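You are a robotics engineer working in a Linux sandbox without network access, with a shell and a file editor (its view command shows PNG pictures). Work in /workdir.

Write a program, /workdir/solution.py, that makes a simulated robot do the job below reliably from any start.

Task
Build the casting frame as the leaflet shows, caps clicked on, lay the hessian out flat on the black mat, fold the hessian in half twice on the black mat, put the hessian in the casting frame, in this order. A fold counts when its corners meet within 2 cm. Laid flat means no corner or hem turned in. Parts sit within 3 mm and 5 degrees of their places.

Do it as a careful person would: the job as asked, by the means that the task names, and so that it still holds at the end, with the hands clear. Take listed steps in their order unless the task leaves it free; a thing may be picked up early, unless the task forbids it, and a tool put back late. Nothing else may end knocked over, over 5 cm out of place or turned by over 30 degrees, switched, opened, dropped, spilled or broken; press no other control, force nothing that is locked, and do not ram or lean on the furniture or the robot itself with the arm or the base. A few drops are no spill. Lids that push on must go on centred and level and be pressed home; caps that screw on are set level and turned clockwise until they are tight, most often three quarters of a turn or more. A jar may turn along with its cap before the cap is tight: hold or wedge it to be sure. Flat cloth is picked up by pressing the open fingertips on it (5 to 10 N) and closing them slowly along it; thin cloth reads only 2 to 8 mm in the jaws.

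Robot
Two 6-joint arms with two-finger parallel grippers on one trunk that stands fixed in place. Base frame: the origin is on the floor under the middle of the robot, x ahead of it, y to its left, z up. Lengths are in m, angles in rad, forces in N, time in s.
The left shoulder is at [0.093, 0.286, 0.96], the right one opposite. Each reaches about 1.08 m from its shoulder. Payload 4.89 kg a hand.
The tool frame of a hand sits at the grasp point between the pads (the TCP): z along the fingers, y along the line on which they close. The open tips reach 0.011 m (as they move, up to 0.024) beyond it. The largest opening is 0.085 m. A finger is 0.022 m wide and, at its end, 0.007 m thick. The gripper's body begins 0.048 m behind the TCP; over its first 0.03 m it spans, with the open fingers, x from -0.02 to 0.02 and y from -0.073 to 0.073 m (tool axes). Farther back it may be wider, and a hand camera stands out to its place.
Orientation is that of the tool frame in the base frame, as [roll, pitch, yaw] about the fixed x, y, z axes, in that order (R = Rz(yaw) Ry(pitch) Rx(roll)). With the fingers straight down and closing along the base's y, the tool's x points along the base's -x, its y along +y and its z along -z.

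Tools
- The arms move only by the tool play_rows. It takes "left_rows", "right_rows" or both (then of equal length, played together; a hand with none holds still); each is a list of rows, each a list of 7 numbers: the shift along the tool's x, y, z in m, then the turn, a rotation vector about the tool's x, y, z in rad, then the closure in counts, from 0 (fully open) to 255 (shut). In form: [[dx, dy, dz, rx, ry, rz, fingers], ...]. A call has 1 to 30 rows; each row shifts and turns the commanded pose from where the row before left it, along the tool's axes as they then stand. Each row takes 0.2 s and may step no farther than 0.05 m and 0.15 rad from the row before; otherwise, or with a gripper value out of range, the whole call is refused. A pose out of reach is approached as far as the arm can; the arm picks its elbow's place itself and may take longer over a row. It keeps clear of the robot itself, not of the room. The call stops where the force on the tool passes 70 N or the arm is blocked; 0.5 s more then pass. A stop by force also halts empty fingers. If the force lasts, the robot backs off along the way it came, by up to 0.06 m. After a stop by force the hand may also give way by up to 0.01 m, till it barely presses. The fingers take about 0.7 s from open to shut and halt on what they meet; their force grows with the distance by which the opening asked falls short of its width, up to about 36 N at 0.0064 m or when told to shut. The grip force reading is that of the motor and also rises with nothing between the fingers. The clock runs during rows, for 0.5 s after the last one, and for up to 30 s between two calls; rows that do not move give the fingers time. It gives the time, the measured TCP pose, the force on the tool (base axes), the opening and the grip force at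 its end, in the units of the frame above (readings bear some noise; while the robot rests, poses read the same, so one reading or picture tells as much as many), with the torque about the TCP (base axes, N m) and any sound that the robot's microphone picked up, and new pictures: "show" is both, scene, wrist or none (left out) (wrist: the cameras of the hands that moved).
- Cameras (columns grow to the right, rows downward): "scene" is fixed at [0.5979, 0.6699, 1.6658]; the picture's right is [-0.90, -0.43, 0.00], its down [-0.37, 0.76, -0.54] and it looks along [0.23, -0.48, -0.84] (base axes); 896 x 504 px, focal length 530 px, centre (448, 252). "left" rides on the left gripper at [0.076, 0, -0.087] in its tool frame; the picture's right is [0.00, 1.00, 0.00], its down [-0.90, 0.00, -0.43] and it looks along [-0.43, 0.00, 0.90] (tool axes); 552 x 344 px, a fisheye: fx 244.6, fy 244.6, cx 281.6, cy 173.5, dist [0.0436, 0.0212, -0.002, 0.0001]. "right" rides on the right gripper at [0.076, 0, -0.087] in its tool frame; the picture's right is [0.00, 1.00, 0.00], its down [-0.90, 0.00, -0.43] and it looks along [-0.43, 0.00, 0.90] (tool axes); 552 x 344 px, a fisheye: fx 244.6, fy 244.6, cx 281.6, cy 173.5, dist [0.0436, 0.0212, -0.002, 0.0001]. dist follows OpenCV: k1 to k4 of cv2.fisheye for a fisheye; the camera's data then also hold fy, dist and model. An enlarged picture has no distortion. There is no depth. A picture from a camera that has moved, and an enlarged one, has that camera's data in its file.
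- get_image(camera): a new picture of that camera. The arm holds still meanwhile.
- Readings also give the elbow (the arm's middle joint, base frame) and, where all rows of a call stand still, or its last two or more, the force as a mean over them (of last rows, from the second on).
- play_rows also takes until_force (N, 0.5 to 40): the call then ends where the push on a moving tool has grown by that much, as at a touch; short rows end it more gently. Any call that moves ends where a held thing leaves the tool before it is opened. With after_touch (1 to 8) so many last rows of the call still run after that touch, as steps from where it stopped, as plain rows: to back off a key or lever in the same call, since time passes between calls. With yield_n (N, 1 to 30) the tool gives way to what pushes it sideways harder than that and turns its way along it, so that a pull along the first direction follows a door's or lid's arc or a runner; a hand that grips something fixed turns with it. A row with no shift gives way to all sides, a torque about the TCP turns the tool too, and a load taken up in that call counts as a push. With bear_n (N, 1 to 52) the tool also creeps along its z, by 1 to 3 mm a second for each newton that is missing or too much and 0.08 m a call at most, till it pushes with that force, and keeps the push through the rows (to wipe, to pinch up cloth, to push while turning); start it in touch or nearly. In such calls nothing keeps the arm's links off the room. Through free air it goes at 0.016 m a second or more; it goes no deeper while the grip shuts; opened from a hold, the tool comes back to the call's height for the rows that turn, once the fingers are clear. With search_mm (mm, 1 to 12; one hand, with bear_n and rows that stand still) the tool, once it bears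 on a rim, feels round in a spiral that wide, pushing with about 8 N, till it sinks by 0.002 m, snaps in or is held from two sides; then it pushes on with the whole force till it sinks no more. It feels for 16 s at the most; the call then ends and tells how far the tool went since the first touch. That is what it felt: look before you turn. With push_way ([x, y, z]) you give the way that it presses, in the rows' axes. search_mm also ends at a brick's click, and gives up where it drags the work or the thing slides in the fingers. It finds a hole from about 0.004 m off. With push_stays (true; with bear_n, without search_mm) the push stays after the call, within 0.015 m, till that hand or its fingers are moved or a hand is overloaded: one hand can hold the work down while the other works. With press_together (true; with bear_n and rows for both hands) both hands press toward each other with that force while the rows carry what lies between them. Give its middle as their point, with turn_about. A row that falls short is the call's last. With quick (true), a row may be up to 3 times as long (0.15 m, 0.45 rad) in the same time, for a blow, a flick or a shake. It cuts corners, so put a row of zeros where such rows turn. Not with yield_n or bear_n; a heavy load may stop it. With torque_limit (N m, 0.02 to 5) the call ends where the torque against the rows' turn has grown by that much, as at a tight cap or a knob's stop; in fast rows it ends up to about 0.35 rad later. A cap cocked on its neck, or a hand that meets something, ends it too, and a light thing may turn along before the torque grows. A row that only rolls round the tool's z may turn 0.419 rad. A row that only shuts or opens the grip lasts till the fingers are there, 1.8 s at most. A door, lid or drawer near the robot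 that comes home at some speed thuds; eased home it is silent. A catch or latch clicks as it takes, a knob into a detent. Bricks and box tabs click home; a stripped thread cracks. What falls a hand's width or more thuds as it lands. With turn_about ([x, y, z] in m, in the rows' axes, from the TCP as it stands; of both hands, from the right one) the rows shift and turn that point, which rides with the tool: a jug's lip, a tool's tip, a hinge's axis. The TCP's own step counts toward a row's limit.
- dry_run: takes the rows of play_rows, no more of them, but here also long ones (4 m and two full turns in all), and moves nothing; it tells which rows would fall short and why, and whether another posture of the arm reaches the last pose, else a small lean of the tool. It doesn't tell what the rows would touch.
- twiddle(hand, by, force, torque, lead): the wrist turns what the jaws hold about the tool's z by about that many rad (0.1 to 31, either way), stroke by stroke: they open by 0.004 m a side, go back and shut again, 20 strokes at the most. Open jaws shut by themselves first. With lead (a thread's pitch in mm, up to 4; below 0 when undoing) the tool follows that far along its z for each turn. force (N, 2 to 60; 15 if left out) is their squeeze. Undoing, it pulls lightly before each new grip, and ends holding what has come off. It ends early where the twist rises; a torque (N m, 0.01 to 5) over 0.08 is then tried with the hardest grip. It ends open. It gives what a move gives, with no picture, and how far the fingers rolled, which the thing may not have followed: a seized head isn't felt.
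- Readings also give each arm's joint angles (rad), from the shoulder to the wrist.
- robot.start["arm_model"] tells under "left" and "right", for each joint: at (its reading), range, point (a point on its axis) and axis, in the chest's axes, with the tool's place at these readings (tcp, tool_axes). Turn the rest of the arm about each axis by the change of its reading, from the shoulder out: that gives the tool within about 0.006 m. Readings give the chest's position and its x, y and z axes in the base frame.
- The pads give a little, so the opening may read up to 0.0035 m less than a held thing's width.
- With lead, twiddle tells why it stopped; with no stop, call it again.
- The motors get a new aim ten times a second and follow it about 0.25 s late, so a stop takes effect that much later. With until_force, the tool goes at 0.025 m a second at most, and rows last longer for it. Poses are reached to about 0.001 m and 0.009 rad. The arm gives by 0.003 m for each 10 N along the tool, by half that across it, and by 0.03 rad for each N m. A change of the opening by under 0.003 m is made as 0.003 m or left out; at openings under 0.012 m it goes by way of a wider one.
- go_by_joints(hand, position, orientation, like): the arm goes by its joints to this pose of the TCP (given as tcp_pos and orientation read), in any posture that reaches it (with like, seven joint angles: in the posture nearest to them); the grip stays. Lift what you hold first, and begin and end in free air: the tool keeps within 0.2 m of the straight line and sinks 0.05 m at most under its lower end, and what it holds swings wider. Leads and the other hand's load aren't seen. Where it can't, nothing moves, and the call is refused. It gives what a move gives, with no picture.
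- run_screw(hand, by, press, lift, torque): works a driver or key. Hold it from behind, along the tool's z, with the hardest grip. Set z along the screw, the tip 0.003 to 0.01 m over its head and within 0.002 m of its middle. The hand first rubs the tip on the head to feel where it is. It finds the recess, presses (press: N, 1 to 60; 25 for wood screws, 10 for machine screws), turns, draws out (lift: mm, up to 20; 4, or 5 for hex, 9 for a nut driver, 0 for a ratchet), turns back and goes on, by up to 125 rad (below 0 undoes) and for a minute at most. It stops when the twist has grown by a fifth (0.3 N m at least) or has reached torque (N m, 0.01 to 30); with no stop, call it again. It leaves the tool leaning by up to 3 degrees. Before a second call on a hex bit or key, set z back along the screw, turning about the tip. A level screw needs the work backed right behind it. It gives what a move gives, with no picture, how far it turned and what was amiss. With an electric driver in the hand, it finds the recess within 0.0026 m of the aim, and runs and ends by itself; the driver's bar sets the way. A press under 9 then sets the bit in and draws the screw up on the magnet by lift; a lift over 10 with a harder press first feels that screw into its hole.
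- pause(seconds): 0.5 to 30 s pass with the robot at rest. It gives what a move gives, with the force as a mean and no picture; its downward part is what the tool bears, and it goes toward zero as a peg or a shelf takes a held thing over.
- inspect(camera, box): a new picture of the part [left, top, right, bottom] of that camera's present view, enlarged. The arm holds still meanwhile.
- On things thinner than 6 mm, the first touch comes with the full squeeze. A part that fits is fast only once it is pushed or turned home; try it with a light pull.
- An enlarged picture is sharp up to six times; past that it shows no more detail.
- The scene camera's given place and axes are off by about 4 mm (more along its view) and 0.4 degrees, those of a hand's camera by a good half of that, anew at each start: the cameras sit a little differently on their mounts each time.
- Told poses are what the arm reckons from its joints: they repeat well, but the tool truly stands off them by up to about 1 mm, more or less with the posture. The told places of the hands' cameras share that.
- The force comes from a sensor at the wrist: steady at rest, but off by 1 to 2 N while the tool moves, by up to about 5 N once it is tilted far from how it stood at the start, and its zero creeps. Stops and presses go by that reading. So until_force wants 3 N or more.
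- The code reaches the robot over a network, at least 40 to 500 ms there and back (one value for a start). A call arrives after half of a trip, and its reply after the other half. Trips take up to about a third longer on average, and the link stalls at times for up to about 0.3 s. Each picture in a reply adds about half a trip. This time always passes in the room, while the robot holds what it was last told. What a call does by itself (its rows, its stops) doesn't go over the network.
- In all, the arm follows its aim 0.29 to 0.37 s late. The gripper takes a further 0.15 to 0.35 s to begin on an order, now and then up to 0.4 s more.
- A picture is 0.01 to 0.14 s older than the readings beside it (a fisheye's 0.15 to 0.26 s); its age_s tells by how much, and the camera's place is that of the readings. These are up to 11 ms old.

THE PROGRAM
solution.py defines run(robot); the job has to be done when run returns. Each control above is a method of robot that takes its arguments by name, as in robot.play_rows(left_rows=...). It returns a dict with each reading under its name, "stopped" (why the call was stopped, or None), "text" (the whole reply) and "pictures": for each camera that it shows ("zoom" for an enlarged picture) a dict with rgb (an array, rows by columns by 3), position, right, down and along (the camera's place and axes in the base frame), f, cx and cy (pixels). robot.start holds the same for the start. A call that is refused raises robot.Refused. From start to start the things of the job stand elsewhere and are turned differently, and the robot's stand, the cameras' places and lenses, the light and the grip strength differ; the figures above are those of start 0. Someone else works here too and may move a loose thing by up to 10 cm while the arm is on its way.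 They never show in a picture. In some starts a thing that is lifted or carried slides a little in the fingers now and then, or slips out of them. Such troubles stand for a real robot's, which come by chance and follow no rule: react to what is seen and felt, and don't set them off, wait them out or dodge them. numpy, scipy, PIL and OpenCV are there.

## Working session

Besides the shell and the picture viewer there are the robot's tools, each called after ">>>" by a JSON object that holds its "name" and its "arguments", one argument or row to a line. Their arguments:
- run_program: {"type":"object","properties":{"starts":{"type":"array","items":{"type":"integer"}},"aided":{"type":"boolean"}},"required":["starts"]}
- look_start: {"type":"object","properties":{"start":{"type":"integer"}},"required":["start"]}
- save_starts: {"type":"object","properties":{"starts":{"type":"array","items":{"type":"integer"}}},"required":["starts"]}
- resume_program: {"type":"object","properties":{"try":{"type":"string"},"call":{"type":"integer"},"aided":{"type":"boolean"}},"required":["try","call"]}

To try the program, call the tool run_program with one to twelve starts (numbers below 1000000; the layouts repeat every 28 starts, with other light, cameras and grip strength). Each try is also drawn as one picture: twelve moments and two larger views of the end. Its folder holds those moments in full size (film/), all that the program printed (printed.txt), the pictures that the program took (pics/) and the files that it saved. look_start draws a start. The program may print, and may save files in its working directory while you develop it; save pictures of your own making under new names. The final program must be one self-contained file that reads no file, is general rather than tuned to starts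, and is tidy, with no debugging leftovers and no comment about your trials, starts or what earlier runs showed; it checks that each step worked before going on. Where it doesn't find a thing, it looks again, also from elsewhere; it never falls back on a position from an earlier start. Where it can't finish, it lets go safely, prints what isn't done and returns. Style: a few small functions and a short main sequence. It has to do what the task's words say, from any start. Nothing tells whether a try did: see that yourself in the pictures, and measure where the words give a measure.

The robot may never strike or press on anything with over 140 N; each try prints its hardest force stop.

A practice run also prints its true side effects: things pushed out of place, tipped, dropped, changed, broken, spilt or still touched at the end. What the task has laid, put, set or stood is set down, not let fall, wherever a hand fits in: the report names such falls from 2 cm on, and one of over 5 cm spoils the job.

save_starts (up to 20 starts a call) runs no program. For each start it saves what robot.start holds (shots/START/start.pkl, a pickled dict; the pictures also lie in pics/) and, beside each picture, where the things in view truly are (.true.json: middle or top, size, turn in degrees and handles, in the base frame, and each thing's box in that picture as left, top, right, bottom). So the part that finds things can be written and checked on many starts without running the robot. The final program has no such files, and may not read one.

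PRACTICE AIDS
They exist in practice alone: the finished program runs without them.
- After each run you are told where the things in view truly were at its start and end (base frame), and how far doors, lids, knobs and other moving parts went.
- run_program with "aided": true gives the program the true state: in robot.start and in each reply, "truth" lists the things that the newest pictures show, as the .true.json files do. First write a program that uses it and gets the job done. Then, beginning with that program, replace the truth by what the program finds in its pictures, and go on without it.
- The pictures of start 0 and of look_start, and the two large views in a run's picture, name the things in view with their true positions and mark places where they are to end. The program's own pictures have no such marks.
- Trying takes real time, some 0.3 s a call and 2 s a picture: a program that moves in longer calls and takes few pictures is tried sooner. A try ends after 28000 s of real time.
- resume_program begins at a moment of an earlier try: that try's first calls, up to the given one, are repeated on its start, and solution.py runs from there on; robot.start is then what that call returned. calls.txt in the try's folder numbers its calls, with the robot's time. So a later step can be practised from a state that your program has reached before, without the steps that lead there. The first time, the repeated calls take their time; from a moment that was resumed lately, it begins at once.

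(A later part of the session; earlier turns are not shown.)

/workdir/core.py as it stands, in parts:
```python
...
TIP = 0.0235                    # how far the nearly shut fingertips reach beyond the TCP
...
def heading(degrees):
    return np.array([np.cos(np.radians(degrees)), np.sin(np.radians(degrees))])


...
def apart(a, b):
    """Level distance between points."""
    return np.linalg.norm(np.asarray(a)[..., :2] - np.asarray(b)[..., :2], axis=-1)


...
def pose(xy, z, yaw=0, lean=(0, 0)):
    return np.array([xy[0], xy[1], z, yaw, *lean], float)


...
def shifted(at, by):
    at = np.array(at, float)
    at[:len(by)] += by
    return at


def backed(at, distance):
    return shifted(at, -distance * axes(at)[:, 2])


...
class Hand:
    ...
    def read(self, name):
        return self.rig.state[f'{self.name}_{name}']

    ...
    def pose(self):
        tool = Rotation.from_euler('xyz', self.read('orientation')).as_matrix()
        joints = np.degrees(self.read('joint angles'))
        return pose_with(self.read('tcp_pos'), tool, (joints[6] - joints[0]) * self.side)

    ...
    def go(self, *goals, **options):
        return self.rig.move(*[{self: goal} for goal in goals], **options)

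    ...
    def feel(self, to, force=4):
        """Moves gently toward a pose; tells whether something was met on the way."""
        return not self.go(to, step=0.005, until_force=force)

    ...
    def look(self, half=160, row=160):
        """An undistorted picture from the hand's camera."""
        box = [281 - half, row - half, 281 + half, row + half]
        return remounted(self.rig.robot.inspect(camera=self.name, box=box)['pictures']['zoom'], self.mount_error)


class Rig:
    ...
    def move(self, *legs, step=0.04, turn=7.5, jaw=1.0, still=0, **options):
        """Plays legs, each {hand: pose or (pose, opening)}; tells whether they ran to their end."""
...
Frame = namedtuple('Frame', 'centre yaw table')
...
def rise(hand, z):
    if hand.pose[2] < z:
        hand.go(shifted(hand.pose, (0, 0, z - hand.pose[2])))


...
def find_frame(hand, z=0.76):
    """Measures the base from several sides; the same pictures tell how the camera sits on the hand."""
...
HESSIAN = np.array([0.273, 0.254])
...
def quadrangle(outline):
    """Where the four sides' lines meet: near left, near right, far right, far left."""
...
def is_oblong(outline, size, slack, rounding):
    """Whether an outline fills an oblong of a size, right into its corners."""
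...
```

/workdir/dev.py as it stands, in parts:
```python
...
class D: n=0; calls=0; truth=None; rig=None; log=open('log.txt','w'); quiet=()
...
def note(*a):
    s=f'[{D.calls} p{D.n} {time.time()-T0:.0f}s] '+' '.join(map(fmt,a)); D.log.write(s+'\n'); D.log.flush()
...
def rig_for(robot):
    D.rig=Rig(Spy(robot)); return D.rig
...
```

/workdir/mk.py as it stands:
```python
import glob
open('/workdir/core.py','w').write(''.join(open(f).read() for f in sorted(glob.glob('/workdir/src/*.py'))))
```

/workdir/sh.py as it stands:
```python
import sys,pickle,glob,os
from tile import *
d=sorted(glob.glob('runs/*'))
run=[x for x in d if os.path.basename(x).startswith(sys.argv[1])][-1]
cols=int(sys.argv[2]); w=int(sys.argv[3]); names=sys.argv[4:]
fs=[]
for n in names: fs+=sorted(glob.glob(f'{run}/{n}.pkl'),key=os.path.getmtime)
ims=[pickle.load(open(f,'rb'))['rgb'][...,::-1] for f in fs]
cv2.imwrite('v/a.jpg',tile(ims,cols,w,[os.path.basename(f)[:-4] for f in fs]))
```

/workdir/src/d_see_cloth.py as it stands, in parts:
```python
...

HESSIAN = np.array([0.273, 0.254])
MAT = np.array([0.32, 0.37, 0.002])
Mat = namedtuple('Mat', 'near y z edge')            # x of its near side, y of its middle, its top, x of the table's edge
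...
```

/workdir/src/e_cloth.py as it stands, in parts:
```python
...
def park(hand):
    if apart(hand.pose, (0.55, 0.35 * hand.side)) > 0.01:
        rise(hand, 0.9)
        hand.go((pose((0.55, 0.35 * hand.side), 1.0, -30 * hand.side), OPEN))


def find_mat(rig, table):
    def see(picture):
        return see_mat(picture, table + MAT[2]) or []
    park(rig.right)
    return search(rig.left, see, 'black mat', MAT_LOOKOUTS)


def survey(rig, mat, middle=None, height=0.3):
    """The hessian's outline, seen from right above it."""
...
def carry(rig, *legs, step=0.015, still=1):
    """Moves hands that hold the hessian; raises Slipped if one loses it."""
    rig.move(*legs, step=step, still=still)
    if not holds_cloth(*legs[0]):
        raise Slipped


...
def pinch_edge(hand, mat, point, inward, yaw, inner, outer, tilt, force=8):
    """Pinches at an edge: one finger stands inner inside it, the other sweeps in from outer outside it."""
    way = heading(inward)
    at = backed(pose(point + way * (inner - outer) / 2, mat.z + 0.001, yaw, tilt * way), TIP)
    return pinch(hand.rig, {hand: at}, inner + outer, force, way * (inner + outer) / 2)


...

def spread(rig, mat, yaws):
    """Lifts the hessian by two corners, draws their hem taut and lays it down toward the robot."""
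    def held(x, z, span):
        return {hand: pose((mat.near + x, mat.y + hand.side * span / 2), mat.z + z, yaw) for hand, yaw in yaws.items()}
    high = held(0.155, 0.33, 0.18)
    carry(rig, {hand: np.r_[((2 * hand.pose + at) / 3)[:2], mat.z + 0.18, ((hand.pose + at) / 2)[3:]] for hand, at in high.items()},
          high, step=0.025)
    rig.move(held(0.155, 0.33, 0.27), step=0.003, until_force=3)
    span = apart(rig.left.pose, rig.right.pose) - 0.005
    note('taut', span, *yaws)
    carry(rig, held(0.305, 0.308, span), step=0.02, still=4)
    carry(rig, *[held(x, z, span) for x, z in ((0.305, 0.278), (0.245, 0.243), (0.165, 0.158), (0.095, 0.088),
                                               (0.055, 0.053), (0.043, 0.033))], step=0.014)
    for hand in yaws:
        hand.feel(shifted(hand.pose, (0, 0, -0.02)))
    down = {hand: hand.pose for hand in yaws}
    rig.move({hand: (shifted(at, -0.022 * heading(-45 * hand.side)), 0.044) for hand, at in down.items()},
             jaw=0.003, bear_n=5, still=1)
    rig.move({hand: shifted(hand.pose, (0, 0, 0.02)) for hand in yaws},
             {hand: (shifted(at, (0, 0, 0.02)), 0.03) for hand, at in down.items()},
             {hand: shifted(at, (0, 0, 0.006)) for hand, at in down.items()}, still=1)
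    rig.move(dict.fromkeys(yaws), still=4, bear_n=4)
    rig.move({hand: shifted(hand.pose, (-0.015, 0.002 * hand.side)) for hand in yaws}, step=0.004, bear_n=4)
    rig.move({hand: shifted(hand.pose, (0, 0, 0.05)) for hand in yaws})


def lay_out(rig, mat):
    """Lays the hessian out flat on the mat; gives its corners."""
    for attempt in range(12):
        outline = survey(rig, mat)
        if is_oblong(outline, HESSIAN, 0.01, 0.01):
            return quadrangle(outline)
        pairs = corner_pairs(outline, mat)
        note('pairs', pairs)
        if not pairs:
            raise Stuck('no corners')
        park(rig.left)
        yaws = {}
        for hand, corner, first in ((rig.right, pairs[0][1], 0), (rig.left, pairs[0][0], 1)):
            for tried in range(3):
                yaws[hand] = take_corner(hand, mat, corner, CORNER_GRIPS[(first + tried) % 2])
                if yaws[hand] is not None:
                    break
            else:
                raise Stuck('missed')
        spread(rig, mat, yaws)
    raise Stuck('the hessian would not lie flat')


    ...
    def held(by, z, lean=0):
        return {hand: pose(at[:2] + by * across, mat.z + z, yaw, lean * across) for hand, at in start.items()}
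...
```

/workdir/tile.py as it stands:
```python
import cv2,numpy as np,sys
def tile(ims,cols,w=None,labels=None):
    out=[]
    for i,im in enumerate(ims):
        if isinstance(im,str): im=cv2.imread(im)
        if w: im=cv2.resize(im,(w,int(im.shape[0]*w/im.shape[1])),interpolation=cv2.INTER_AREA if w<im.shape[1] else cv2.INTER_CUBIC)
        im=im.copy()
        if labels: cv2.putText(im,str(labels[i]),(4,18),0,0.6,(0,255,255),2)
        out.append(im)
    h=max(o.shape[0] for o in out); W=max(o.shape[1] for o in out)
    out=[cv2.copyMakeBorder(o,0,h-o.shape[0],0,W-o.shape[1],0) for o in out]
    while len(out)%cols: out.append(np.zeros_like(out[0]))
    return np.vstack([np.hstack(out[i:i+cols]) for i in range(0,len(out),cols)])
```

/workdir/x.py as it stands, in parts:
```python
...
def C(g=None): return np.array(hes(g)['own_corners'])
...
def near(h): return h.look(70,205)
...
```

View /workdir/v/a.jpg

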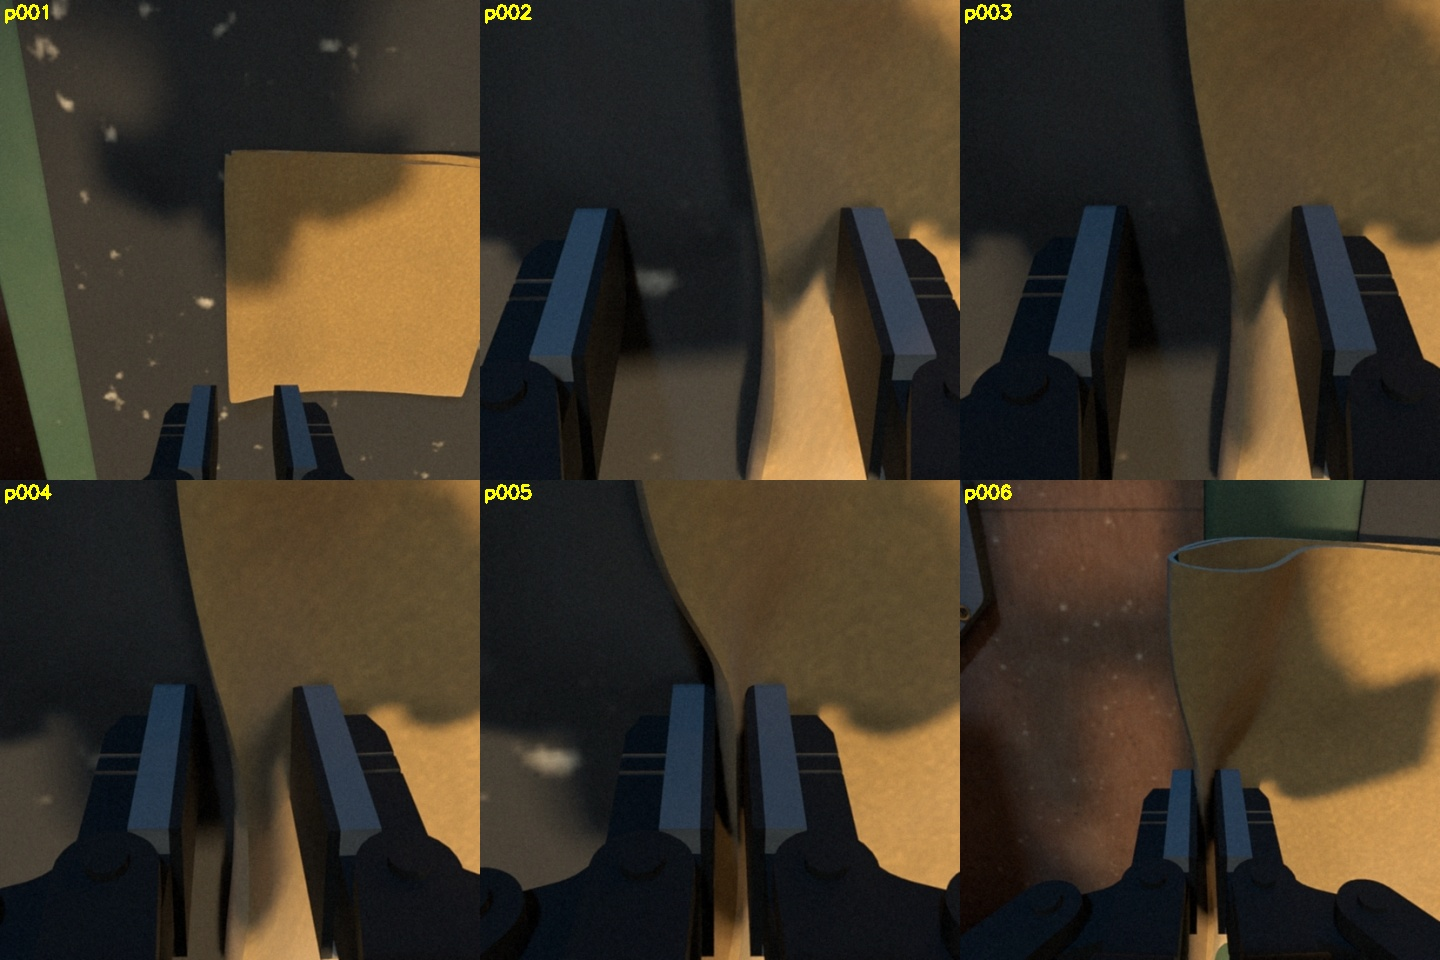

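```bash
cd /workdir && python3 - <<'E'
p='/workdir/src/e_cloth.py'; s=open(p).read()
a=s.index("    rig.move(held(0.155, 0.33, 0.27)"); b=s.index("def lay_out")
s=s[:a]+'''    rig.move(held(0.155, 0.33, 0.27), step=0.003, until_force=4.5)
    span = apart(rig.left.pose, rig.right.pose) - 0.006
    note('taut', span, *yaws)
    carry(rig, held(0.34, 0.29, span), step=0.02, still=4)
    carry(rig, *[held(x, z, span) for x, z in ((0.335, 0.26), (0.275, 0.238), (0.215, 0.208), (0.145, 0.163), (0.09, 0.113),
                                               (0.06, 0.068), (0.05, 0.033))], step=0.014)
    for hand in yaws:
        hand.feel(shifted(hand.pose, (0, 0, -0.02)))
    rig.move({hand: (shifted(hand.pose, -0.022 * heading(-45 * hand.side)), 0.044) for hand in yaws}, jaw=0.003, bear_n=5, still=1)
    rig.move({hand: shifted(hand.pose, (0, 0, 0.05)) for hand in yaws})


def smooth(rig, mat, corners):
    """Presses on the two near corners and draws them toward the robot and a little apart."""
    hands = (rig.left, rig.right)
    spots = {hand: pose(corner + 0.025 * heading(-45 * hand.side), mat.z + TIP, -90 - 45 * hand.side) for hand, corner in zip(hands, corners)}
    rig.move({hand: (shifted(at, (0, 0.03 * hand.side, 0.1)), 0) for hand, at in spots.items()},
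             {hand: shifted(at, (0, 0, 0.008)) for hand, at in spots.items()}, still=1)
    rig.move(dict.fromkeys(hands), still=5, bear_n=4)
    note('press', *hands)
    rig.move({hand: shifted(hand.pose, (mat.near + 0.006 - corner[0], 0.002 * hand.side)) for hand, corner in zip(hands, corners)},
             step=0.004, bear_n=4, still=1)
    note('drawn', *hands)
    rig.move({hand: shifted(hand.pose, (0, 0, 0.05)) for hand in hands})


'''+s[b:]
s=s.replace('''        spread(rig, mat, yaws)
''','''        spread(rig, mat, yaws)
        outline = survey(rig, mat)
        if is_oblong(outline, HESSIAN, 0.03, 0.03):
            smooth(rig, mat, quadrangle(outline))
        return
''')
open(p,'w').write(s)
E
python3 mk.py
cat > solution.py <<'E'
import sys; sys.path.insert(0,'/workdir')
from x import *
def run(robot):
    g=rig_for(robot); L,R=g.left,g.right
    park(R)
    F=find_frame(L); mat=find_mat(g,F.table); note(mat); pickle.dump((tuple(F),tuple(mat),L.mount_error),open('state.pk','wb'))
    lay_out(g,mat); is_oblong(survey(g,mat),HESSIAN,0,0); print(D.calls)
E
cat > lg.sh <<'E'
#!/bin/bash
# lg.sh run pattern [width]
for d in runs/$1*; do echo == $d; grep -E "$2" $d/log.txt | sed 's/array//g; s/np.float64//g; s/  */ /g; s/\[ /[/g; s/ \]/]/g; s/, / /g' | cut -c1-${3:-200}; done
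E
chmod +x lg.sh
```

```text
(no output)
```

>>> {"name": "run_program", "arguments": {
  "starts": [30,31,32,33,34,35],
  "aided": true
}}

```text
start 30: the program ran to its end; ended at 109 s after 51 calls; force stops 0; side effects: none; picture: runs/054_start30/film.png
truly, at the start (base frame, m): long fence middle [0.936, 0.335, 0.758], turned -96.0 degrees; short fence middle [0.979, 0.015, 0.758], turned -86.0 degrees; long fence middle [1.018, 0.332, 0.758], turned -93.0 degrees; short fence middle [1.033, 0.025, 0.758], turned -94.0 degrees; pin cap middle [0.642, 0.46, 0.749], turned -31.0 degrees; pin cap middle [0.733, 0.477, 0.749], turned 5.0 degrees; pin cap middle [0.804, 0.496, 0.749], turned 8.0 degrees; pin cap middle [0.852, 0.492, 0.749], turned -10.0 degrees; hessian middle [0.782, -0.016, 0.759], its own corners [[0.764, 0.093, 0.743], [0.796, -0.004, 0.743], [0.867, -0.114, 0.743], [0.679, -0.031, 0.743]], 35% lying open; black mat top [0.785, -0.015, 0.742], turned -90.0 degrees; casting frame top [0.77, 0.305, 0.761], turned -90.0 degrees; red peg middle [0.79, -0.26, 0.748], turned -95.0 degrees
truly, at the end (base frame, m): long fence middle [0.936, 0.335, 0.758], turned -96.0 degrees; short fence middle [0.979, 0.015, 0.758], turned -86.0 degrees; long fence middle [1.018, 0.332, 0.758], turned -93.0 degrees; short fence middle [1.033, 0.025, 0.758], turned -94.0 degrees; pin cap middle [0.642, 0.46, 0.749], turned -31.0 degrees; pin cap middle [0.733, 0.477, 0.749], turned 5.0 degrees; pin cap middle [0.804, 0.496, 0.749], turned 8.0 degrees; pin cap middle [0.852, 0.492, 0.749], turned -10.0 degrees; hessian middle [0.774, -0.017, 0.743], its own corners [[0.916, 0.11, 0.743], [0.906, -0.143, 0.743], [0.631, -0.139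, 0.75], [0.638, 0.111, 0.744]], 100% lying open; black mat top [0.785, -0.015, 0.742], turned -90.0 degrees; casting frame top [0.77, 0.305, 0.761], turned -90.0 degrees; red peg middle [0.79, -0.26, 0.748], turned -95.0 degrees; yellow peg middle [0.85, -0.26, 0.748], turned -86.0 degrees; blue tin middle [1.03, -0.17, 0.757], turned -90.0 degrees
51

start 31: the program ran to its end; ended at 116 s after 51 calls; force stops 0; side effects: none; picture: runs/054_start31/film.png
truly, at the start (base frame, m): long fence middle [0.944, 0.293, 0.759], turned -92.0 degrees; short fence middle [0.984, 0.016, 0.758], turned -93.0 degrees; long fence middle [1.025, 0.327, 0.758], turned -75.0 degrees; short fence middle [1.044, 0.019, 0.758], turned -88.0 degrees; pin cap middle [0.723, 0.47, 0.749], turned 18.0 degrees; pin cap middle [0.687, 0.496, 0.749], turned 1.0 degrees; pin cap middle [0.924, 0.457, 0.749], turned 5.0 degrees; pin cap middle [0.872, 0.49, 0.749], turned 31.0 degrees; hessian middle [0.782, -0.016, 0.759], its own corners [[0.764, 0.093, 0.743], [0.796, -0.004, 0.743], [0.867, -0.114, 0.743], [0.679, -0.031, 0.743]], 35% lying open; black mat top [0.785, -0.015, 0.742], turned -90.0 degrees; casting frame top [0.77, 0.305, 0.761], turned -90.0 degrees; red peg middle [0.79, -0.26, 0.748], turned -95.0 degrees
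truly, at the end (base frame, m): long fence middle [0.944, 0.293, 0.759], turned -92.0 degrees; short fence middle [0.984, 0.016, 0.758], turned -93.0 degrees; long fence middle [1.025, 0.327, 0.758], turned -75.0 degrees; short fence middle [1.044, 0.019, 0.758], turned -88.0 degrees; pin cap middle [0.723, 0.47, 0.749], turned 18.0 degrees; pin cap middle [0.687, 0.496, 0.749], turned 1.0 degrees; pin cap middle [0.924, 0.457, 0.749], turned 5.0 degrees; pin cap middle [0.872, 0.49, 0.749], turned 31.0 degrees; hessian middle [0.781, -0.01, 0.743], its own corners [[0.914, 0.127, 0.743], [0.922, -0.127, 0.743], [0.647, -0.144, 0.743], [0.638, 0.11, 0.743]], 100% lying open; black mat top [0.785, -0.015, 0.742], turned -90.0 degrees; casting frame top [0.77, 0.305, 0.761], turned -90.0 degrees; red peg middle [0.79, -0.26, 0.748], turned -95.0 degrees; yellow peg middle [0.85, -0.26, 0.748], turned -86.0 degrees; blue tin middle [1.03, -0.17, 0.757], turned -90.0 degrees
51

start 32: the program ran to its end; ended at 134 s after 51 calls; force stops 0; side effects: none; picture: runs/054_start32/film.png
truly, at the start (base frame, m): long fence middle [0.937, 0.266, 0.759], turned -89.0 degrees; short fence middle [0.994, 0.053, 0.758], turned -89.0 degrees; long fence middle [1.011, 0.34, 0.758], turned -80.0 degrees; short fence middle [1.046, 0.035, 0.758], turned -92.0 degrees; pin cap middle [0.717, 0.454, 0.749], turned 26.0 degrees; pin cap middle [0.734, 0.499, 0.749], turned -10.0 degrees; pin cap middle [0.688, 0.491, 0.749], turned -3.0 degrees; pin cap middle [0.872, 0.452, 0.749], turned 25.0 degrees; hessian middle [0.782, -0.016, 0.759], its own corners [[0.764, 0.093, 0.743], [0.796, -0.004, 0.743], [0.867, -0.114, 0.743], [0.679, -0.031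, 0.743]], 35% lying open; black mat top [0.785, -0.015, 0.742], turned -90.0 degrees; casting frame top [0.77, 0.305, 0.761], turned -90.0 degrees
truly, at the end (base frame, m): long fence middle [0.937, 0.266, 0.759], turned -89.0 degrees; short fence middle [0.994, 0.053, 0.758], turned -89.0 degrees; long fence middle [1.011, 0.34, 0.758], turned -80.0 degrees; short fence middle [1.046, 0.035, 0.758], turned -92.0 degrees; pin cap middle [0.717, 0.454, 0.749], turned 26.0 degrees; pin cap middle [0.734, 0.499, 0.749], turned -10.0 degrees; pin cap middle [0.688, 0.491, 0.749], turned -3.0 degrees; pin cap middle [0.872, 0.452, 0.749], turned 25.0 degrees; hessian middle [0.773, -0.006, 0.743], its own corners [[0.911, 0.126, 0.743], [0.908, -0.126, 0.743], [0.636, -0.137, 0.743], [0.635, 0.115, 0.743]], 99% lying open; black mat top [0.785, -0.015, 0.742], turned -90.0 degrees; casting frame top [0.77, 0.305, 0.761], turned -90.0 degrees; red peg middle [0.79, -0.26, 0.748], turned -95.0 degrees; yellow peg middle [0.85, -0.26, 0.748], turned -86.0 degrees; blue tin middle [1.03, -0.17, 0.757], turned -90.0 degrees
51

start 33: the program ran to its end; ended at 110 s after 51 calls; force stops 0; side effects: none; picture: runs/054_start33/film.png
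truly, at the start (base frame, m): long fence middle [0.934, 0.347, 0.758], turned -86.0 degrees; short fence middle [0.987, 0.051, 0.758], turned -88.0 degrees; long fence middle [0.993, 0.315, 0.758], turned -97.0 degrees; short fence middle [1.03, 0.02, 0.758], turned -90.0 degrees; pin cap middle [0.646, 0.475, 0.749], turned -5.0 degrees; pin cap middle [0.774, 0.486, 0.749], turned -21.0 degrees; pin cap middle [0.706, 0.49, 0.749], turned 7.0 degrees; pin cap middle [0.828, 0.503, 0.749], turned -2.0 degrees; hessian middle [0.782, -0.016, 0.759], its own corners [[0.764, 0.093, 0.743], [0.796, -0.004, 0.743], [0.867, -0.114, 0.743], [0.679, -0.031, 0.743]], 35% lying open; black mat top [0.785, -0.015, 0.742], turned -90.0 degrees; casting frame top [0.77, 0.305, 0.761], turned -90.0 degrees; red peg middle [0.79, -0.26, 0.748], turned -95.0 degrees
truly, at the end (base frame, m): long fence middle [0.934, 0.347, 0.758], turned -86.0 degrees; short fence middle [0.987, 0.051, 0.758], turned -88.0 degrees; long fence middle [0.993, 0.315, 0.758], turned -97.0 degrees; short fence middle [1.03, 0.02, 0.758], turned -90.0 degrees; pin cap middle [0.646, 0.475, 0.749], turned -5.0 degrees; pin cap middle [0.774, 0.486, 0.749], turned -21.0 degrees; pin cap middle [0.706, 0.49, 0.749], turned 7.0 degrees; pin cap middle [0.828, 0.503, 0.749], turned -2.0 degrees; hessian middle [0.776, -0.009, 0.743], its own corners [[0.913, 0.124, 0.743], [0.912, -0.129, 0.743], [0.638, -0.142, 0.745], [0.637, 0.112, 0.743]], 99% lying open; black mat top [0.785, -0.015, 0.742], turned -90.0 degrees; casting frame top [0.77, 0.305, 0.761], turned -90.0 degrees; red peg middle [0.79, -0.26, 0.748], turned -95.0 degrees; yellow peg middle [0.85, -0.26, 0.748], turned -86.0 degrees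; blue tin middle [1.03, -0.17, 0.757], turned -90.0 degrees
51

start 34: the program ran to its end; ended at 113 s after 51 calls; force stops 0; side effects: none; picture: runs/054_start34/film.png
truly, at the start (base frame, m): long fence middle [0.948, 0.293, 0.759], turned -88.0 degrees; short fence middle [0.981, 0.041, 0.758], turned -92.0 degrees; long fence middle [1.025, 0.312, 0.758], turned -103.0 degrees; short fence middle [1.03, 0.056, 0.758], turned -93.0 degrees; pin cap middle [0.62, 0.449, 0.749], turned 13.0 degrees; pin cap middle [0.749, 0.456, 0.749], turned -32.0 degrees; pin cap middle [0.746, 0.497, 0.749], turned 23.0 degrees; pin cap middle [0.942, 0.473, 0.749], turned 10.0 degrees; hessian middle [0.782, -0.016, 0.759], its own corners [[0.764, 0.093, 0.743], [0.796, -0.004, 0.743], [0.867, -0.114, 0.743], [0.679, -0.031, 0.743]], 35% lying open; black mat top [0.785, -0.015, 0.742], turned -90.0 degrees; casting frame top [0.77, 0.305, 0.761], turned -90.0 degrees; red peg middle [0.79, -0.26, 0.748], turned -95.0 degrees
truly, at the end (base frame, m): long fence middle [0.948, 0.293, 0.759], turned -88.0 degrees; short fence middle [0.981, 0.041, 0.758], turned -92.0 degrees; long fence middle [1.025, 0.312, 0.758], turned -103.0 degrees; short fence middle [1.03, 0.056, 0.758], turned -93.0 degrees; pin cap middle [0.62, 0.449, 0.749], turned 13.0 degrees; pin cap middle [0.749, 0.456, 0.749], turned -32.0 degrees; pin cap middle [0.746, 0.497, 0.749], turned 23.0 degrees; pin cap middle [0.942, 0.473, 0.749], turned 10.0 degrees; hessian middle [0.775, -0.004, 0.743], its own corners [[0.91, 0.132, 0.743], [0.912, -0.121, 0.743], [0.641, -0.139, 0.743], [0.634, 0.113, 0.743]], 99% lying open; black mat top [0.785, -0.015, 0.742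], turned -90.0 degrees; casting frame top [0.77, 0.305, 0.761], turned -90.0 degrees; red peg middle [0.79, -0.26, 0.748], turned -95.0 degrees; yellow peg middle [0.85, -0.26, 0.748], turned -86.0 degrees; blue tin middle [1.03, -0.17, 0.757], turned -90.0 degrees
51

start 35: the program ran to its end; ended at 120 s after 51 calls; force stops 0; side effects: none; picture: runs/054_start35/film.png
truly, at the start (base frame, m): long fence middle [0.943, 0.278, 0.759], turned -85.0 degrees; short fence middle [0.982, 0.015, 0.758], turned -92.0 degrees; long fence middle [0.998, 0.296, 0.758], turned -86.0 degrees; short fence middle [1.03, 0.02, 0.758], turned -90.0 degrees; pin cap middle [0.642, 0.486, 0.749], turned -10.0 degrees; pin cap middle [0.697, 0.462, 0.749], turned -15.0 degrees; pin cap middle [0.921, 0.476, 0.749], turned 12.0 degrees; pin cap middle [0.74, 0.494, 0.749], turned -4.0 degrees; hessian middle [0.782, -0.016, 0.759], its own corners [[0.764, 0.093, 0.743], [0.796, -0.004, 0.743], [0.867, -0.114, 0.743], [0.679, -0.031, 0.743]], 35% lying open; black mat top [0.785, -0.015, 0.742], turned -90.0 degrees; casting frame top [0.77, 0.305, 0.761], turned -90.0 degrees; red peg middle [0.79, -0.26, 0.748], turned -95.0 degrees
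truly, at the end (base frame, m): long fence middle [0.943, 0.278, 0.759], turned -85.0 degrees; short fence middle [0.982, 0.015, 0.758], turned -92.0 degrees; long fence middle [0.998, 0.296, 0.758], turned -86.0 degrees; short fence middle [1.03, 0.02, 0.758], turned -90.0 degrees; pin cap middle [0.642, 0.486, 0.749], turned -10.0 degrees; pin cap middle [0.697, 0.462, 0.749], turned -15.0 degrees; pin cap middle [0.921, 0.476, 0.749], turned 12.0 degrees; pin cap middle [0.74, 0.494, 0.749], turned -4.0 degrees; hessian middle [0.776, -0.011, 0.743], its own corners [[0.914, 0.121, 0.743], [0.912, -0.131, 0.743], [0.64, -0.141, 0.743], [0.637, 0.111, 0.743]], 99% lying open; black mat top [0.785, -0.015, 0.742], turned -90.0 degrees; casting frame top [0.77, 0.305, 0.761], turned -90.0 degrees; red peg middle [0.79, -0.26, 0.748], turned -95.0 degrees; yellow peg middle [0.85, -0.26, 0.748], turned -86.0 degrees; blue tin middle [1.03, -0.17, 0.757], turned -90.0 degrees
51
```

```bash
cd /workdir && ./lg.sh 054 'p9 .*(survey|oblong)|p10 |taut' 170; sed -n 72,78p runs/053_start31/calls.txt | cut -c1-150; python3 outl.py '(0.77,0)' 0.2 054_start3[0-2]:9 054_start3[0-2]:10
```

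```text
== runs/054_start30
[30 p8 88s] taut 0.2049 R[0.7792 -0.121 1.0727][-44.6 0.1 0.3] F[0.0 3.2 -0.6] T[0.0 0.01 0.05] w=0.0021 L[0.778 0.0899 1.0727][-134.9 0. -0.3] F[0.4 -2.5 -0.6] T[-0.09 0
[42 p9 132s] survey [0.79 -0.0138] [([[0.928 0.12 0.743] [0.929 -0.133 0.743] [0.658 -0.134 0.755] [0.654 0.109 0.743]] 1.0 0.755)]
[42 p9 132s] oblong [[0.6461 0.11] [0.6592 -0.1487] [0.9308 -0.1338] [0.9296 0.1182]] [0.2778 0.2555] 0.9964 0.0072 0.0048
[51 p10 152s] survey [0.7717 -0.0166] [([[0.916 0.11 0.743] [0.906 -0.143 0.743] [0.631 -0.139 0.75] [0.638 0.111 0.744]] 1.0 0.75)]
[51 p10 152s] oblong [[0.6361 0.1105] [0.6331 -0.1466] [0.9089 -0.1441] [0.9148 0.1099]] [0.2773 0.2556] 1.0034 0.0035 0.0043
== runs/054_start31
[30 p8 84s] taut 0.2045 R[0.7809 -0.1224 1.0726][-44.7 0. 0.3] F[0.1 3.2 0.4] T[-0.02 0.02 0.01] w=0.0024 L[0.7803 0.0881 1.0732][-135.1 0.1 -0.1] F[-0.6 -1.9 0.2] T[-0.1
[42 p9 132s] survey [0.792 -0.0146] [([[0.928 0.119 0.743] [0.926 -0.131 0.743] [0.657 -0.138 0.743] [0.654 0.109 0.743]] 1.0 0.754)]
[42 p9 132s] oblong [[0.6523 0.1107] [0.6523 -0.1445] [0.9298 -0.1339] [0.931 0.1167]] [0.2782 0.2529] 0.9981 0.0074 0.0052
[51 p10 152s] survey [0.7802 -0.0101] [([[0.914 0.127 0.743] [0.922 -0.127 0.743] [0.647 -0.144 0.743] [0.638 0.11 0.743]] 1.0 0.748)]
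[51 p10 152s] oblong [[0.6359 0.1094] [0.6478 -0.1483] [0.9262 -0.1296] [0.9151 0.126]] [0.2794 0.2569] 0.9985 0.0048 0.0064
== runs/054_start32
[30 p8 94s] taut 0.2111 R[0.7801 -0.1226 1.0734][-45.1 0.2 0.1] F[0.2 2.5 -0.1] T[0.03 0.01 -0.02] w=0.0024 L[0.7805 0.0945 1.0726][-134.9 0.1 -0.1] F[0.1 -2.3 -1.0] T[-0
[42 p9 147s] survey [0.7868 -0.0031] [([[0.922 0.129 0.743] [0.921 -0.121 0.743] [0.653 -0.133 0.743] [0.649 0.114 0.743]] 0.98 0.752)]
[42 p9 147s] oblong [[0.6485 0.1183] [0.652 -0.1337] [0.9234 -0.1214] [0.9259 0.1285]] [0.2746 0.2509] 0.9965 0.0050 0.0031
[51 p10 169s] survey [0.7731 -0.0061] [([[0.911 0.126 0.743] [0.908 -0.126 0.743] [0.636 -0.137 0.743] [0.635 0.115 0.743]] 0.99 0.748)]
[51 p10 169s] oblong [[0.6369 0.1189] [0.6369 -0.1351] [0.9104 -0.1263] [0.9125 0.1254]] [0.2747 0.2529] 1.0014 0.0037 0.0017
== runs/054_start33
[30 p8 80s] taut 0.2067 R[0.7804 -0.1209 1.0733][-45.1 0.3 0.3] F[0.4 2.2 0.3] T[0.1 0.06 -0.01] w=0.002 L[0.78 0.0918 1.0732][-135. 0.2 0.1] F[0.4 -2.0 -0.1] T[-0.14 0.0
[42 p9 127s] survey [0.793 -0.0062] [([[0.927 0.127 0.743] [0.929 -0.125 0.743] [0.66 -0.14 0.748] [0.653 0.111 0.743]] 0.99 0.75)]
[42 p9 127s] oblong [[0.6505 0.1142] [0.6601 -0.1385] [0.9337 -0.1248] [0.9323 0.1276]] [0.278 0.2526] 0.9980 0.0043 0.0050
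[51 p10 148s] survey [0.7766 -0.0087] [([[0.913 0.124 0.743] [0.912 -0.129 0.743] [0.638 -0.142 0.745] [0.637 0.112 0.743]] 0.99 0.747)]
[51 p10 148s] oblong [[0.6369 0.1158] [0.6427 -0.1421] [0.9169 -0.1284] [0.9156 0.1246]] [0.2767 0.2555] 1.0031 0.0039 0.0037
== runs/054_start34
[30 p8 83s] taut 0.2076 R[0.7802 -0.12 1.0719][-45. -0.1 0.1] F[-0.2 0.7 -0.2] T[-0.03 -0.03 0.0] w=0.0019 L[0.7786 0.0936 1.073][-134.9 0.1 0.1] F[-1.3 -0.7 -0.8] T[0.0 
[42 p9 133s] survey [0.7868 -0.0018] [([[0.92 0.132 0.743] [0.92 -0.12 0.743] [0.663 -0.13 0.768] [0.651 0.112 0.743]] 0.97 0.768)]
[42 p9 133s] oblong [[0.65 0.118] [0.6495 -0.1298] [0.9243 -0.1213] [0.9242 0.133]] [0.2748 0.2511] 0.9967 0.0072 0.0029
[51 p10 153s] survey [0.7734 -0.0016] [([[0.91 0.132 0.743] [0.912 -0.121 0.743] [0.641 -0.139 0.743] [0.634 0.113 0.743]] 0.99 0.748)]
[51 p10 153s] oblong [[0.6342 0.1161] [0.6396 -0.134] [0.9149 -0.1223] [0.9131 0.1337]] [0.2775 0.2531] 1.0009 0.0040 0.0045
== runs/054_start35
[30 p8 83s] taut 0.2040 R[0.7794 -0.1196 1.0734][-45. 0.1 0.3] F[-0.6 3.5 -0.2] T[0.04 -0.07 0.04] w=0.002 L[0.7795 0.0904 1.0737][-134.9 -0. -0.1] F[0.1 -3.2 -0.2] T[-0.
[42 p9 133s] survey [0.7905 -0.0088] [([[0.926 0.125 0.743] [0.93 -0.126 0.743] [0.663 -0.137 0.743] [0.651 0.11 0.743]] 0.99 0.752)]
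[42 p9 133s] oblong [[0.6463 0.113] [0.6578 -0.1425] [0.9326 -0.1268] [0.9312 0.126]] [0.2802 0.2543] 0.9950 0.0079 0.0072
[51 p10 154s] survey [0.7763 -0.0104] [([[0.914 0.121 0.743] [0.912 -0.131 0.743] [0.64 -0.141 0.743] [0.637 0.111 0.743]] 0.99 0.748)]
[51 p10 154s] oblong [[0.6345 0.1152] [0.6416 -0.1419] [0.9172 -0.1333] [0.9139 0.122]] [0.2776 0.2562] 1.0006 0.0052 0.0046
72 170.3 s play_rows
73 173.4 s play_rows
74 177.2 s play_rows
75 177.4 s inspect
76 180.7 s play_rows
77 182.5 s play_rows
78 184.1 s play_rows
```

View /workdir/v/a.jpg

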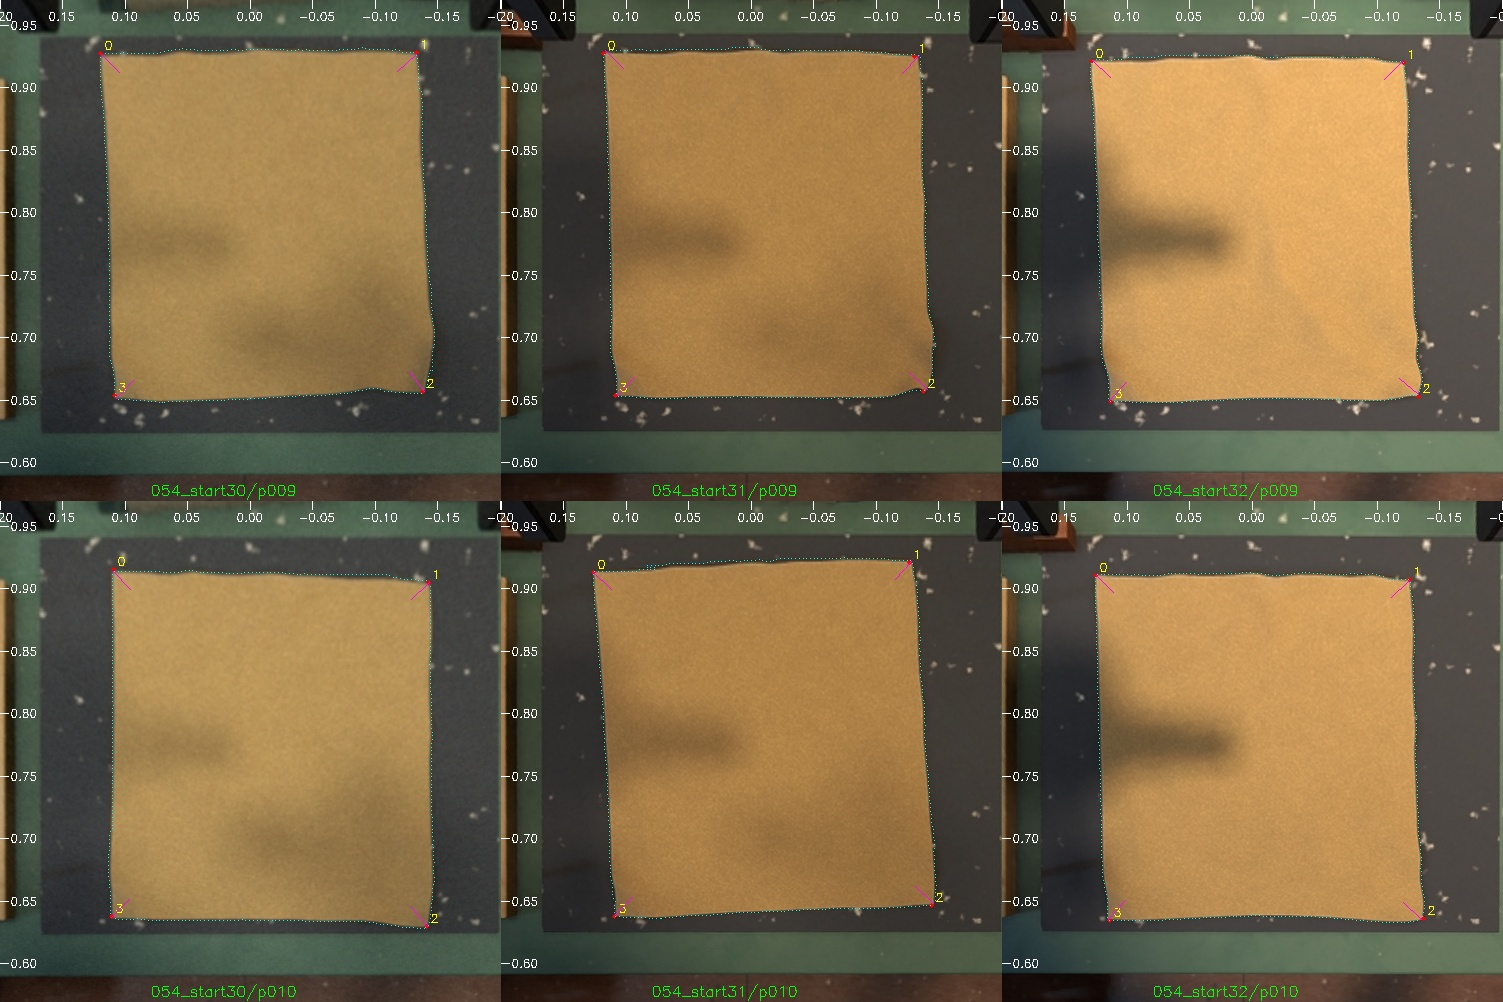

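```bash
cd /workdir && python3 - <<'E'
p='/workdir/src/e_cloth.py'; s=open(p).read()
s=s.replace('''    rig.move({hand: shifted(hand.pose, (0, 0, 0.05)) for hand in yaws})
''','''    rig.move(*[{hand: shifted(hand.pose, (*-out * heading(-45 * hand.side), up)) for hand in yaws}
               for out, up in ((0, 0.005), (0.035, 0.005), (0.035, 0.05))], step=0.012)
''')
open(p,'w').write(s)
p='/workdir/src/d_see_cloth.py'; s=open(p).read()
s=s.replace("[0.273, 0.254]","[0.276, 0.254]")
open(p,'w').write(s)
E
python3 mk.py
cat >> x.py <<'E'
import glob
def resume(robot,run):
    g=rig_for(robot); st=os.path.basename(os.getcwd())
    f=[f for f in glob.glob(f'/workdir/runs/{run}_*/state.pk')]
    f=f[0] if len(f)==1 else [a for a in f if a.split('/')[-2].split('_')[1]==st.split('_')[-1]][0]
    F,mat,g.left.mount_error=pickle.load(open(f,'rb')); pickle.dump((F,mat,g.left.mount_error),open('state.pk','wb'))
    return g,g.left,g.right,Frame(*F),Mat(*mat)
def gaps(g,tag=''):
    c=C(); print(tag,'gaps',' '.join(f'{i}{j}:{int(1000*np.linalg.norm(c[i]-c[j]))}' for i,j in itertools.combinations(range(4),2)),'rel',np.round((c-c[1])*1000).astype(int).tolist())
E
cat > solution.py <<'E'
import sys; sys.path.insert(0,'/workdir')
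from x import *
def run(robot):
    print(os.getcwd())
    g,L,R,F,mat=resume(robot,'053')
    for inner,outer,tilt,force in ((0.019,0.012,8,6),(0.023,0.012,8,6),(0.027,0.012,8,6),(0.023,0.012,14,6)):
        c=quadrangle(survey(g,mat,np.array((0.78,-0.018)),0.19)); fold=c[:2].mean(0); gaps(g,str(fold))
        L.go(pose(fold,mat.z+0.14,-90))
        pinch_edge(L,mat,fold,0,-90,inner,outer,tilt,force); print(inner,outer,tilt,L.width,L.pose[:3]); near(L); gaps(g)
        L.go((shifted(L.pose,(-0.015,0,0)),0.03),still=2); rise(L,0.85)
    survey(g,mat,np.array((0.78,-0.018)),0.19); gaps(g)
E
```

```text
(no output)
```

>>> {"name": "resume_program", "arguments": {
  "try": "053_start31",
  "call": 74,
  "aided": true
}}

```text
start 31: the program ran to its end; ended at 257 s after 46 calls; force stops 0; side effects: none; picture: runs/055_start31/film.png
truly, at the start (base frame, m): long fence middle [0.944, 0.293, 0.759], turned -92.0 degrees; short fence middle [0.984, 0.016, 0.758], turned -93.0 degrees; long fence middle [1.025, 0.327, 0.758], turned -75.0 degrees; short fence middle [1.044, 0.019, 0.758], turned -88.0 degrees; pin cap middle [0.723, 0.47, 0.749], turned 18.0 degrees; pin cap middle [0.687, 0.496, 0.749], turned 1.0 degrees; pin cap middle [0.924, 0.457, 0.749], turned 5.0 degrees; pin cap middle [0.872, 0.49, 0.749], turned 31.0 degrees; hessian middle [0.782, -0.016, 0.759], its own corners [[0.764, 0.093, 0.743], [0.796, -0.004, 0.743], [0.867, -0.114, 0.743], [0.679, -0.031, 0.743]], 35% lying open; black mat top [0.785, -0.015, 0.742], turned -90.0 degrees; casting frame top [0.77, 0.305, 0.761], turned -90.0 degrees; red peg middle [0.79, -0.26, 0.748], turned -95.0 degrees
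truly, at the end (base frame, m): long fence middle [0.944, 0.293, 0.759], turned -92.0 degrees; short fence middle [0.984, 0.016, 0.758], turned -93.0 degrees; long fence middle [1.025, 0.327, 0.758], turned -75.0 degrees; short fence middle [1.044, 0.019, 0.758], turned -88.0 degrees; pin cap middle [0.723, 0.47, 0.749], turned 18.0 degrees; pin cap middle [0.687, 0.496, 0.749], turned 1.0 degrees; pin cap middle [0.924, 0.457, 0.749], turned 5.0 degrees; pin cap middle [0.872, 0.49, 0.749], turned 31.0 degrees; hessian middle [0.788, -0.013, 0.746], its own corners [[0.857, 0.044, 0.744], [0.847, 0.043, 0.743], [0.848, 0.044, 0.758], [0.858, 0.041, 0.752]], 27% lying open; black mat top [0.785, -0.015, 0.742], turned -90.0 degrees; casting frame top [0.77, 0.305, 0.761], turned -90.0 degrees; red peg middle [0.79, -0.26, 0.748], turned -95.0 degrees; yellow peg middle [0.85, -0.26, 0.748], turned -86.0 degrees; blue tin middle [1.03, -0.17, 0.757], turned -90.0 degrees
/workdir/runs/055_start31
[ 0.7099 -0.014 ] gaps 01:4 02:15 03:7 12:16 13:10 23:11 rel [[3, 3, 2], [0, 0, 0], [-4, 1, 16], [5, 0, 9]]
0.019 0.012 8 0.0 [ 0.7254 -0.014   0.7731]
 gaps 01:4 02:15 03:7 12:16 13:10 23:12 rel [[3, 3, 2], [0, 0, 0], [-6, 3, 15], [5, 0, 9]]
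[ 0.7093 -0.015 ] gaps 01:4 02:16 03:7 12:16 13:10 23:13 rel [[3, 3, 2], [0, 0, 0], [-7, 3, 15], [5, 0, 9]]
0.023 0.012 8 0.0 [ 0.728  -0.0151  0.7721]
 gaps 01:4 02:15 03:7 12:16 13:10 23:12 rel [[3, 3, 2], [0, 0, 0], [-6, 3, 15], [5, 0, 9]]
[ 0.7099 -0.0148] gaps 01:4 02:15 03:7 12:16 13:10 23:12 rel [[3, 3, 2], [0, 0, 0], [-6, 3, 15], [5, 0, 9]]
0.027 0.012 8 0.0 [ 0.7333 -0.0149  0.7718]
 gaps 01:6 02:15 03:7 12:15 13:12 23:12 rel [[6, 2, 2], [0, 0, 0], [-2, 2, 15], [8, -1, 9]]
[ 0.7123 -0.0144] gaps 01:6 02:15 03:8 12:15 13:12 23:12 rel [[6, 2, 2], [0, 0, 0], [-3, 2, 15], [8, -1, 10]]
0.023 0.012 14 0.0 [ 0.7298 -0.0139  0.7704]
 gaps 01:10 02:16 03:8 12:15 13:15 23:12 rel [[10, 1, 1], [0, 0, 0], [1, 1, 15], [12, -2, 9]]
 gaps 01:10 02:16 03:8 12:15 13:14 23:12 rel [[10, 1, 1], [0, 0, 0], [1, 1, 15], [11, -2, 9]]
```

```bash
cd /workdir && grep pinch runs/055_start31/log.txt; python3 sh.py 055 4 380 'p00[2468]' 'p001' 'p009'
```

```text
[7 p1 276s] pinch L[ 0.7254 -0.014   0.7731][-89.9   7.8  -0.3] F[-0.7, -0.2, 0.4] T[0.0, -0.09, 0.01] w=0.0
[18 p3 304s] pinch L[ 0.728  -0.0151  0.7721][-90.1   7.8   0.1] F[-0.5, -0.6, 0.2] T[0.07, -0.03, 0.01] w=0.0
[29 p5 331s] pinch L[ 0.7333 -0.0149  0.7718][-90.1   7.6  -0. ] F[-0.2, 0.2, 0.1] T[-0.05, 0.0, 0.01] w=0.0
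[40 p7 354s] pinch L[ 0.7298 -0.0139  0.7704][-90.   13.8  -0.2] F[-0.7, -0.1, 0.2] T[-0.03, -0.06, 0.0] w=0.0
```

View /workdir/v/a.jpg

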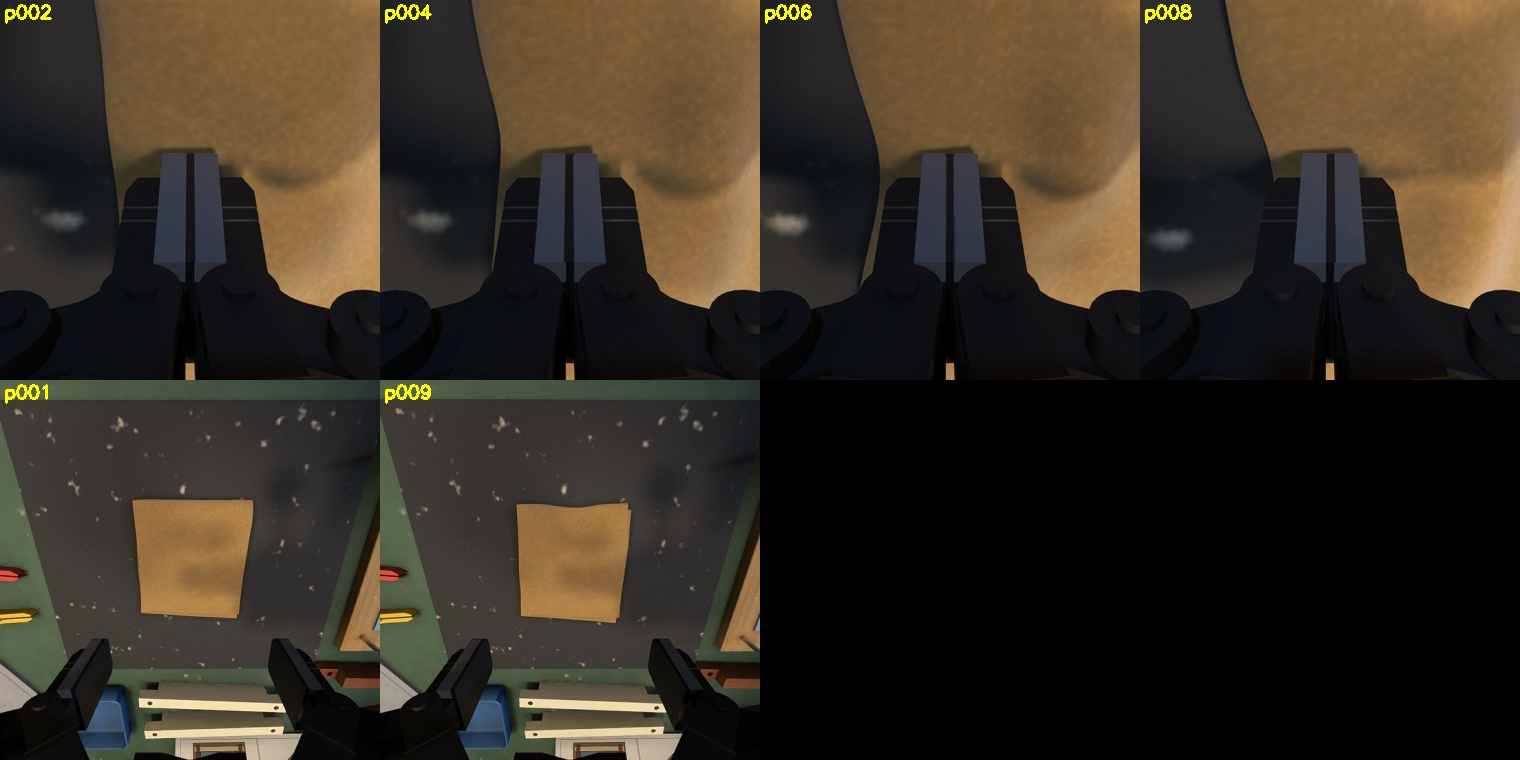

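```bash
cd /workdir && cat > solution.py <<'E'
import sys; sys.path.insert(0,'/workdir')
from x import *
def run(robot):
    g,L,R,F,mat=resume(robot,'053')
    for inner,outer,tilt,force in ((0.020,0.014,4,5),(0.014,0.014,4,5)):
        c=quadrangle(survey(g,mat,np.array((0.78,-0.018)),0.19)); fold=c[:2].mean(0); gaps(g,str(fold))
        L.go(pose(fold,mat.z+0.14,-90))
        R.go(pose((fold[0]-0.085,fold[1]-0.11),0.86,50,25*heading(50)),pose((fold[0]-0.075,fold[1]-0.10),0.785,50,25*heading(50)))
        w=inner+outer; at=backed(pose(fold+((inner-outer)/2,0),mat.z+0.001,-90,(tilt,0)),TIP)
        L.go((shifted(at,(0,0,0.05)),w),shifted(at,(0,0,0.014)),still=1); R.look(45,250)
        L.feel(shifted(at,(0,0,-0.01))); print(L.pose[:3]); R.look(45,250)
        L.go(shifted(L.pose,(0.005,0)),step=0.002,bear_n=force,still=1); R.look(45,250)
        L.go((shifted(L.pose,(w/2,0)),0),jaw=0.003,bear_n=force,still=2); R.look(45,250); print(inner,L.width,L.pose[:3]); gaps(g)
        L.go((shifted(L.pose,(-0.015,0,0.004)),0.03),still=2); rise(L,0.85)
    survey(g,mat,np.array((0.78,-0.018)),0.19); gaps(g)
E
```

```text
(no output)
```

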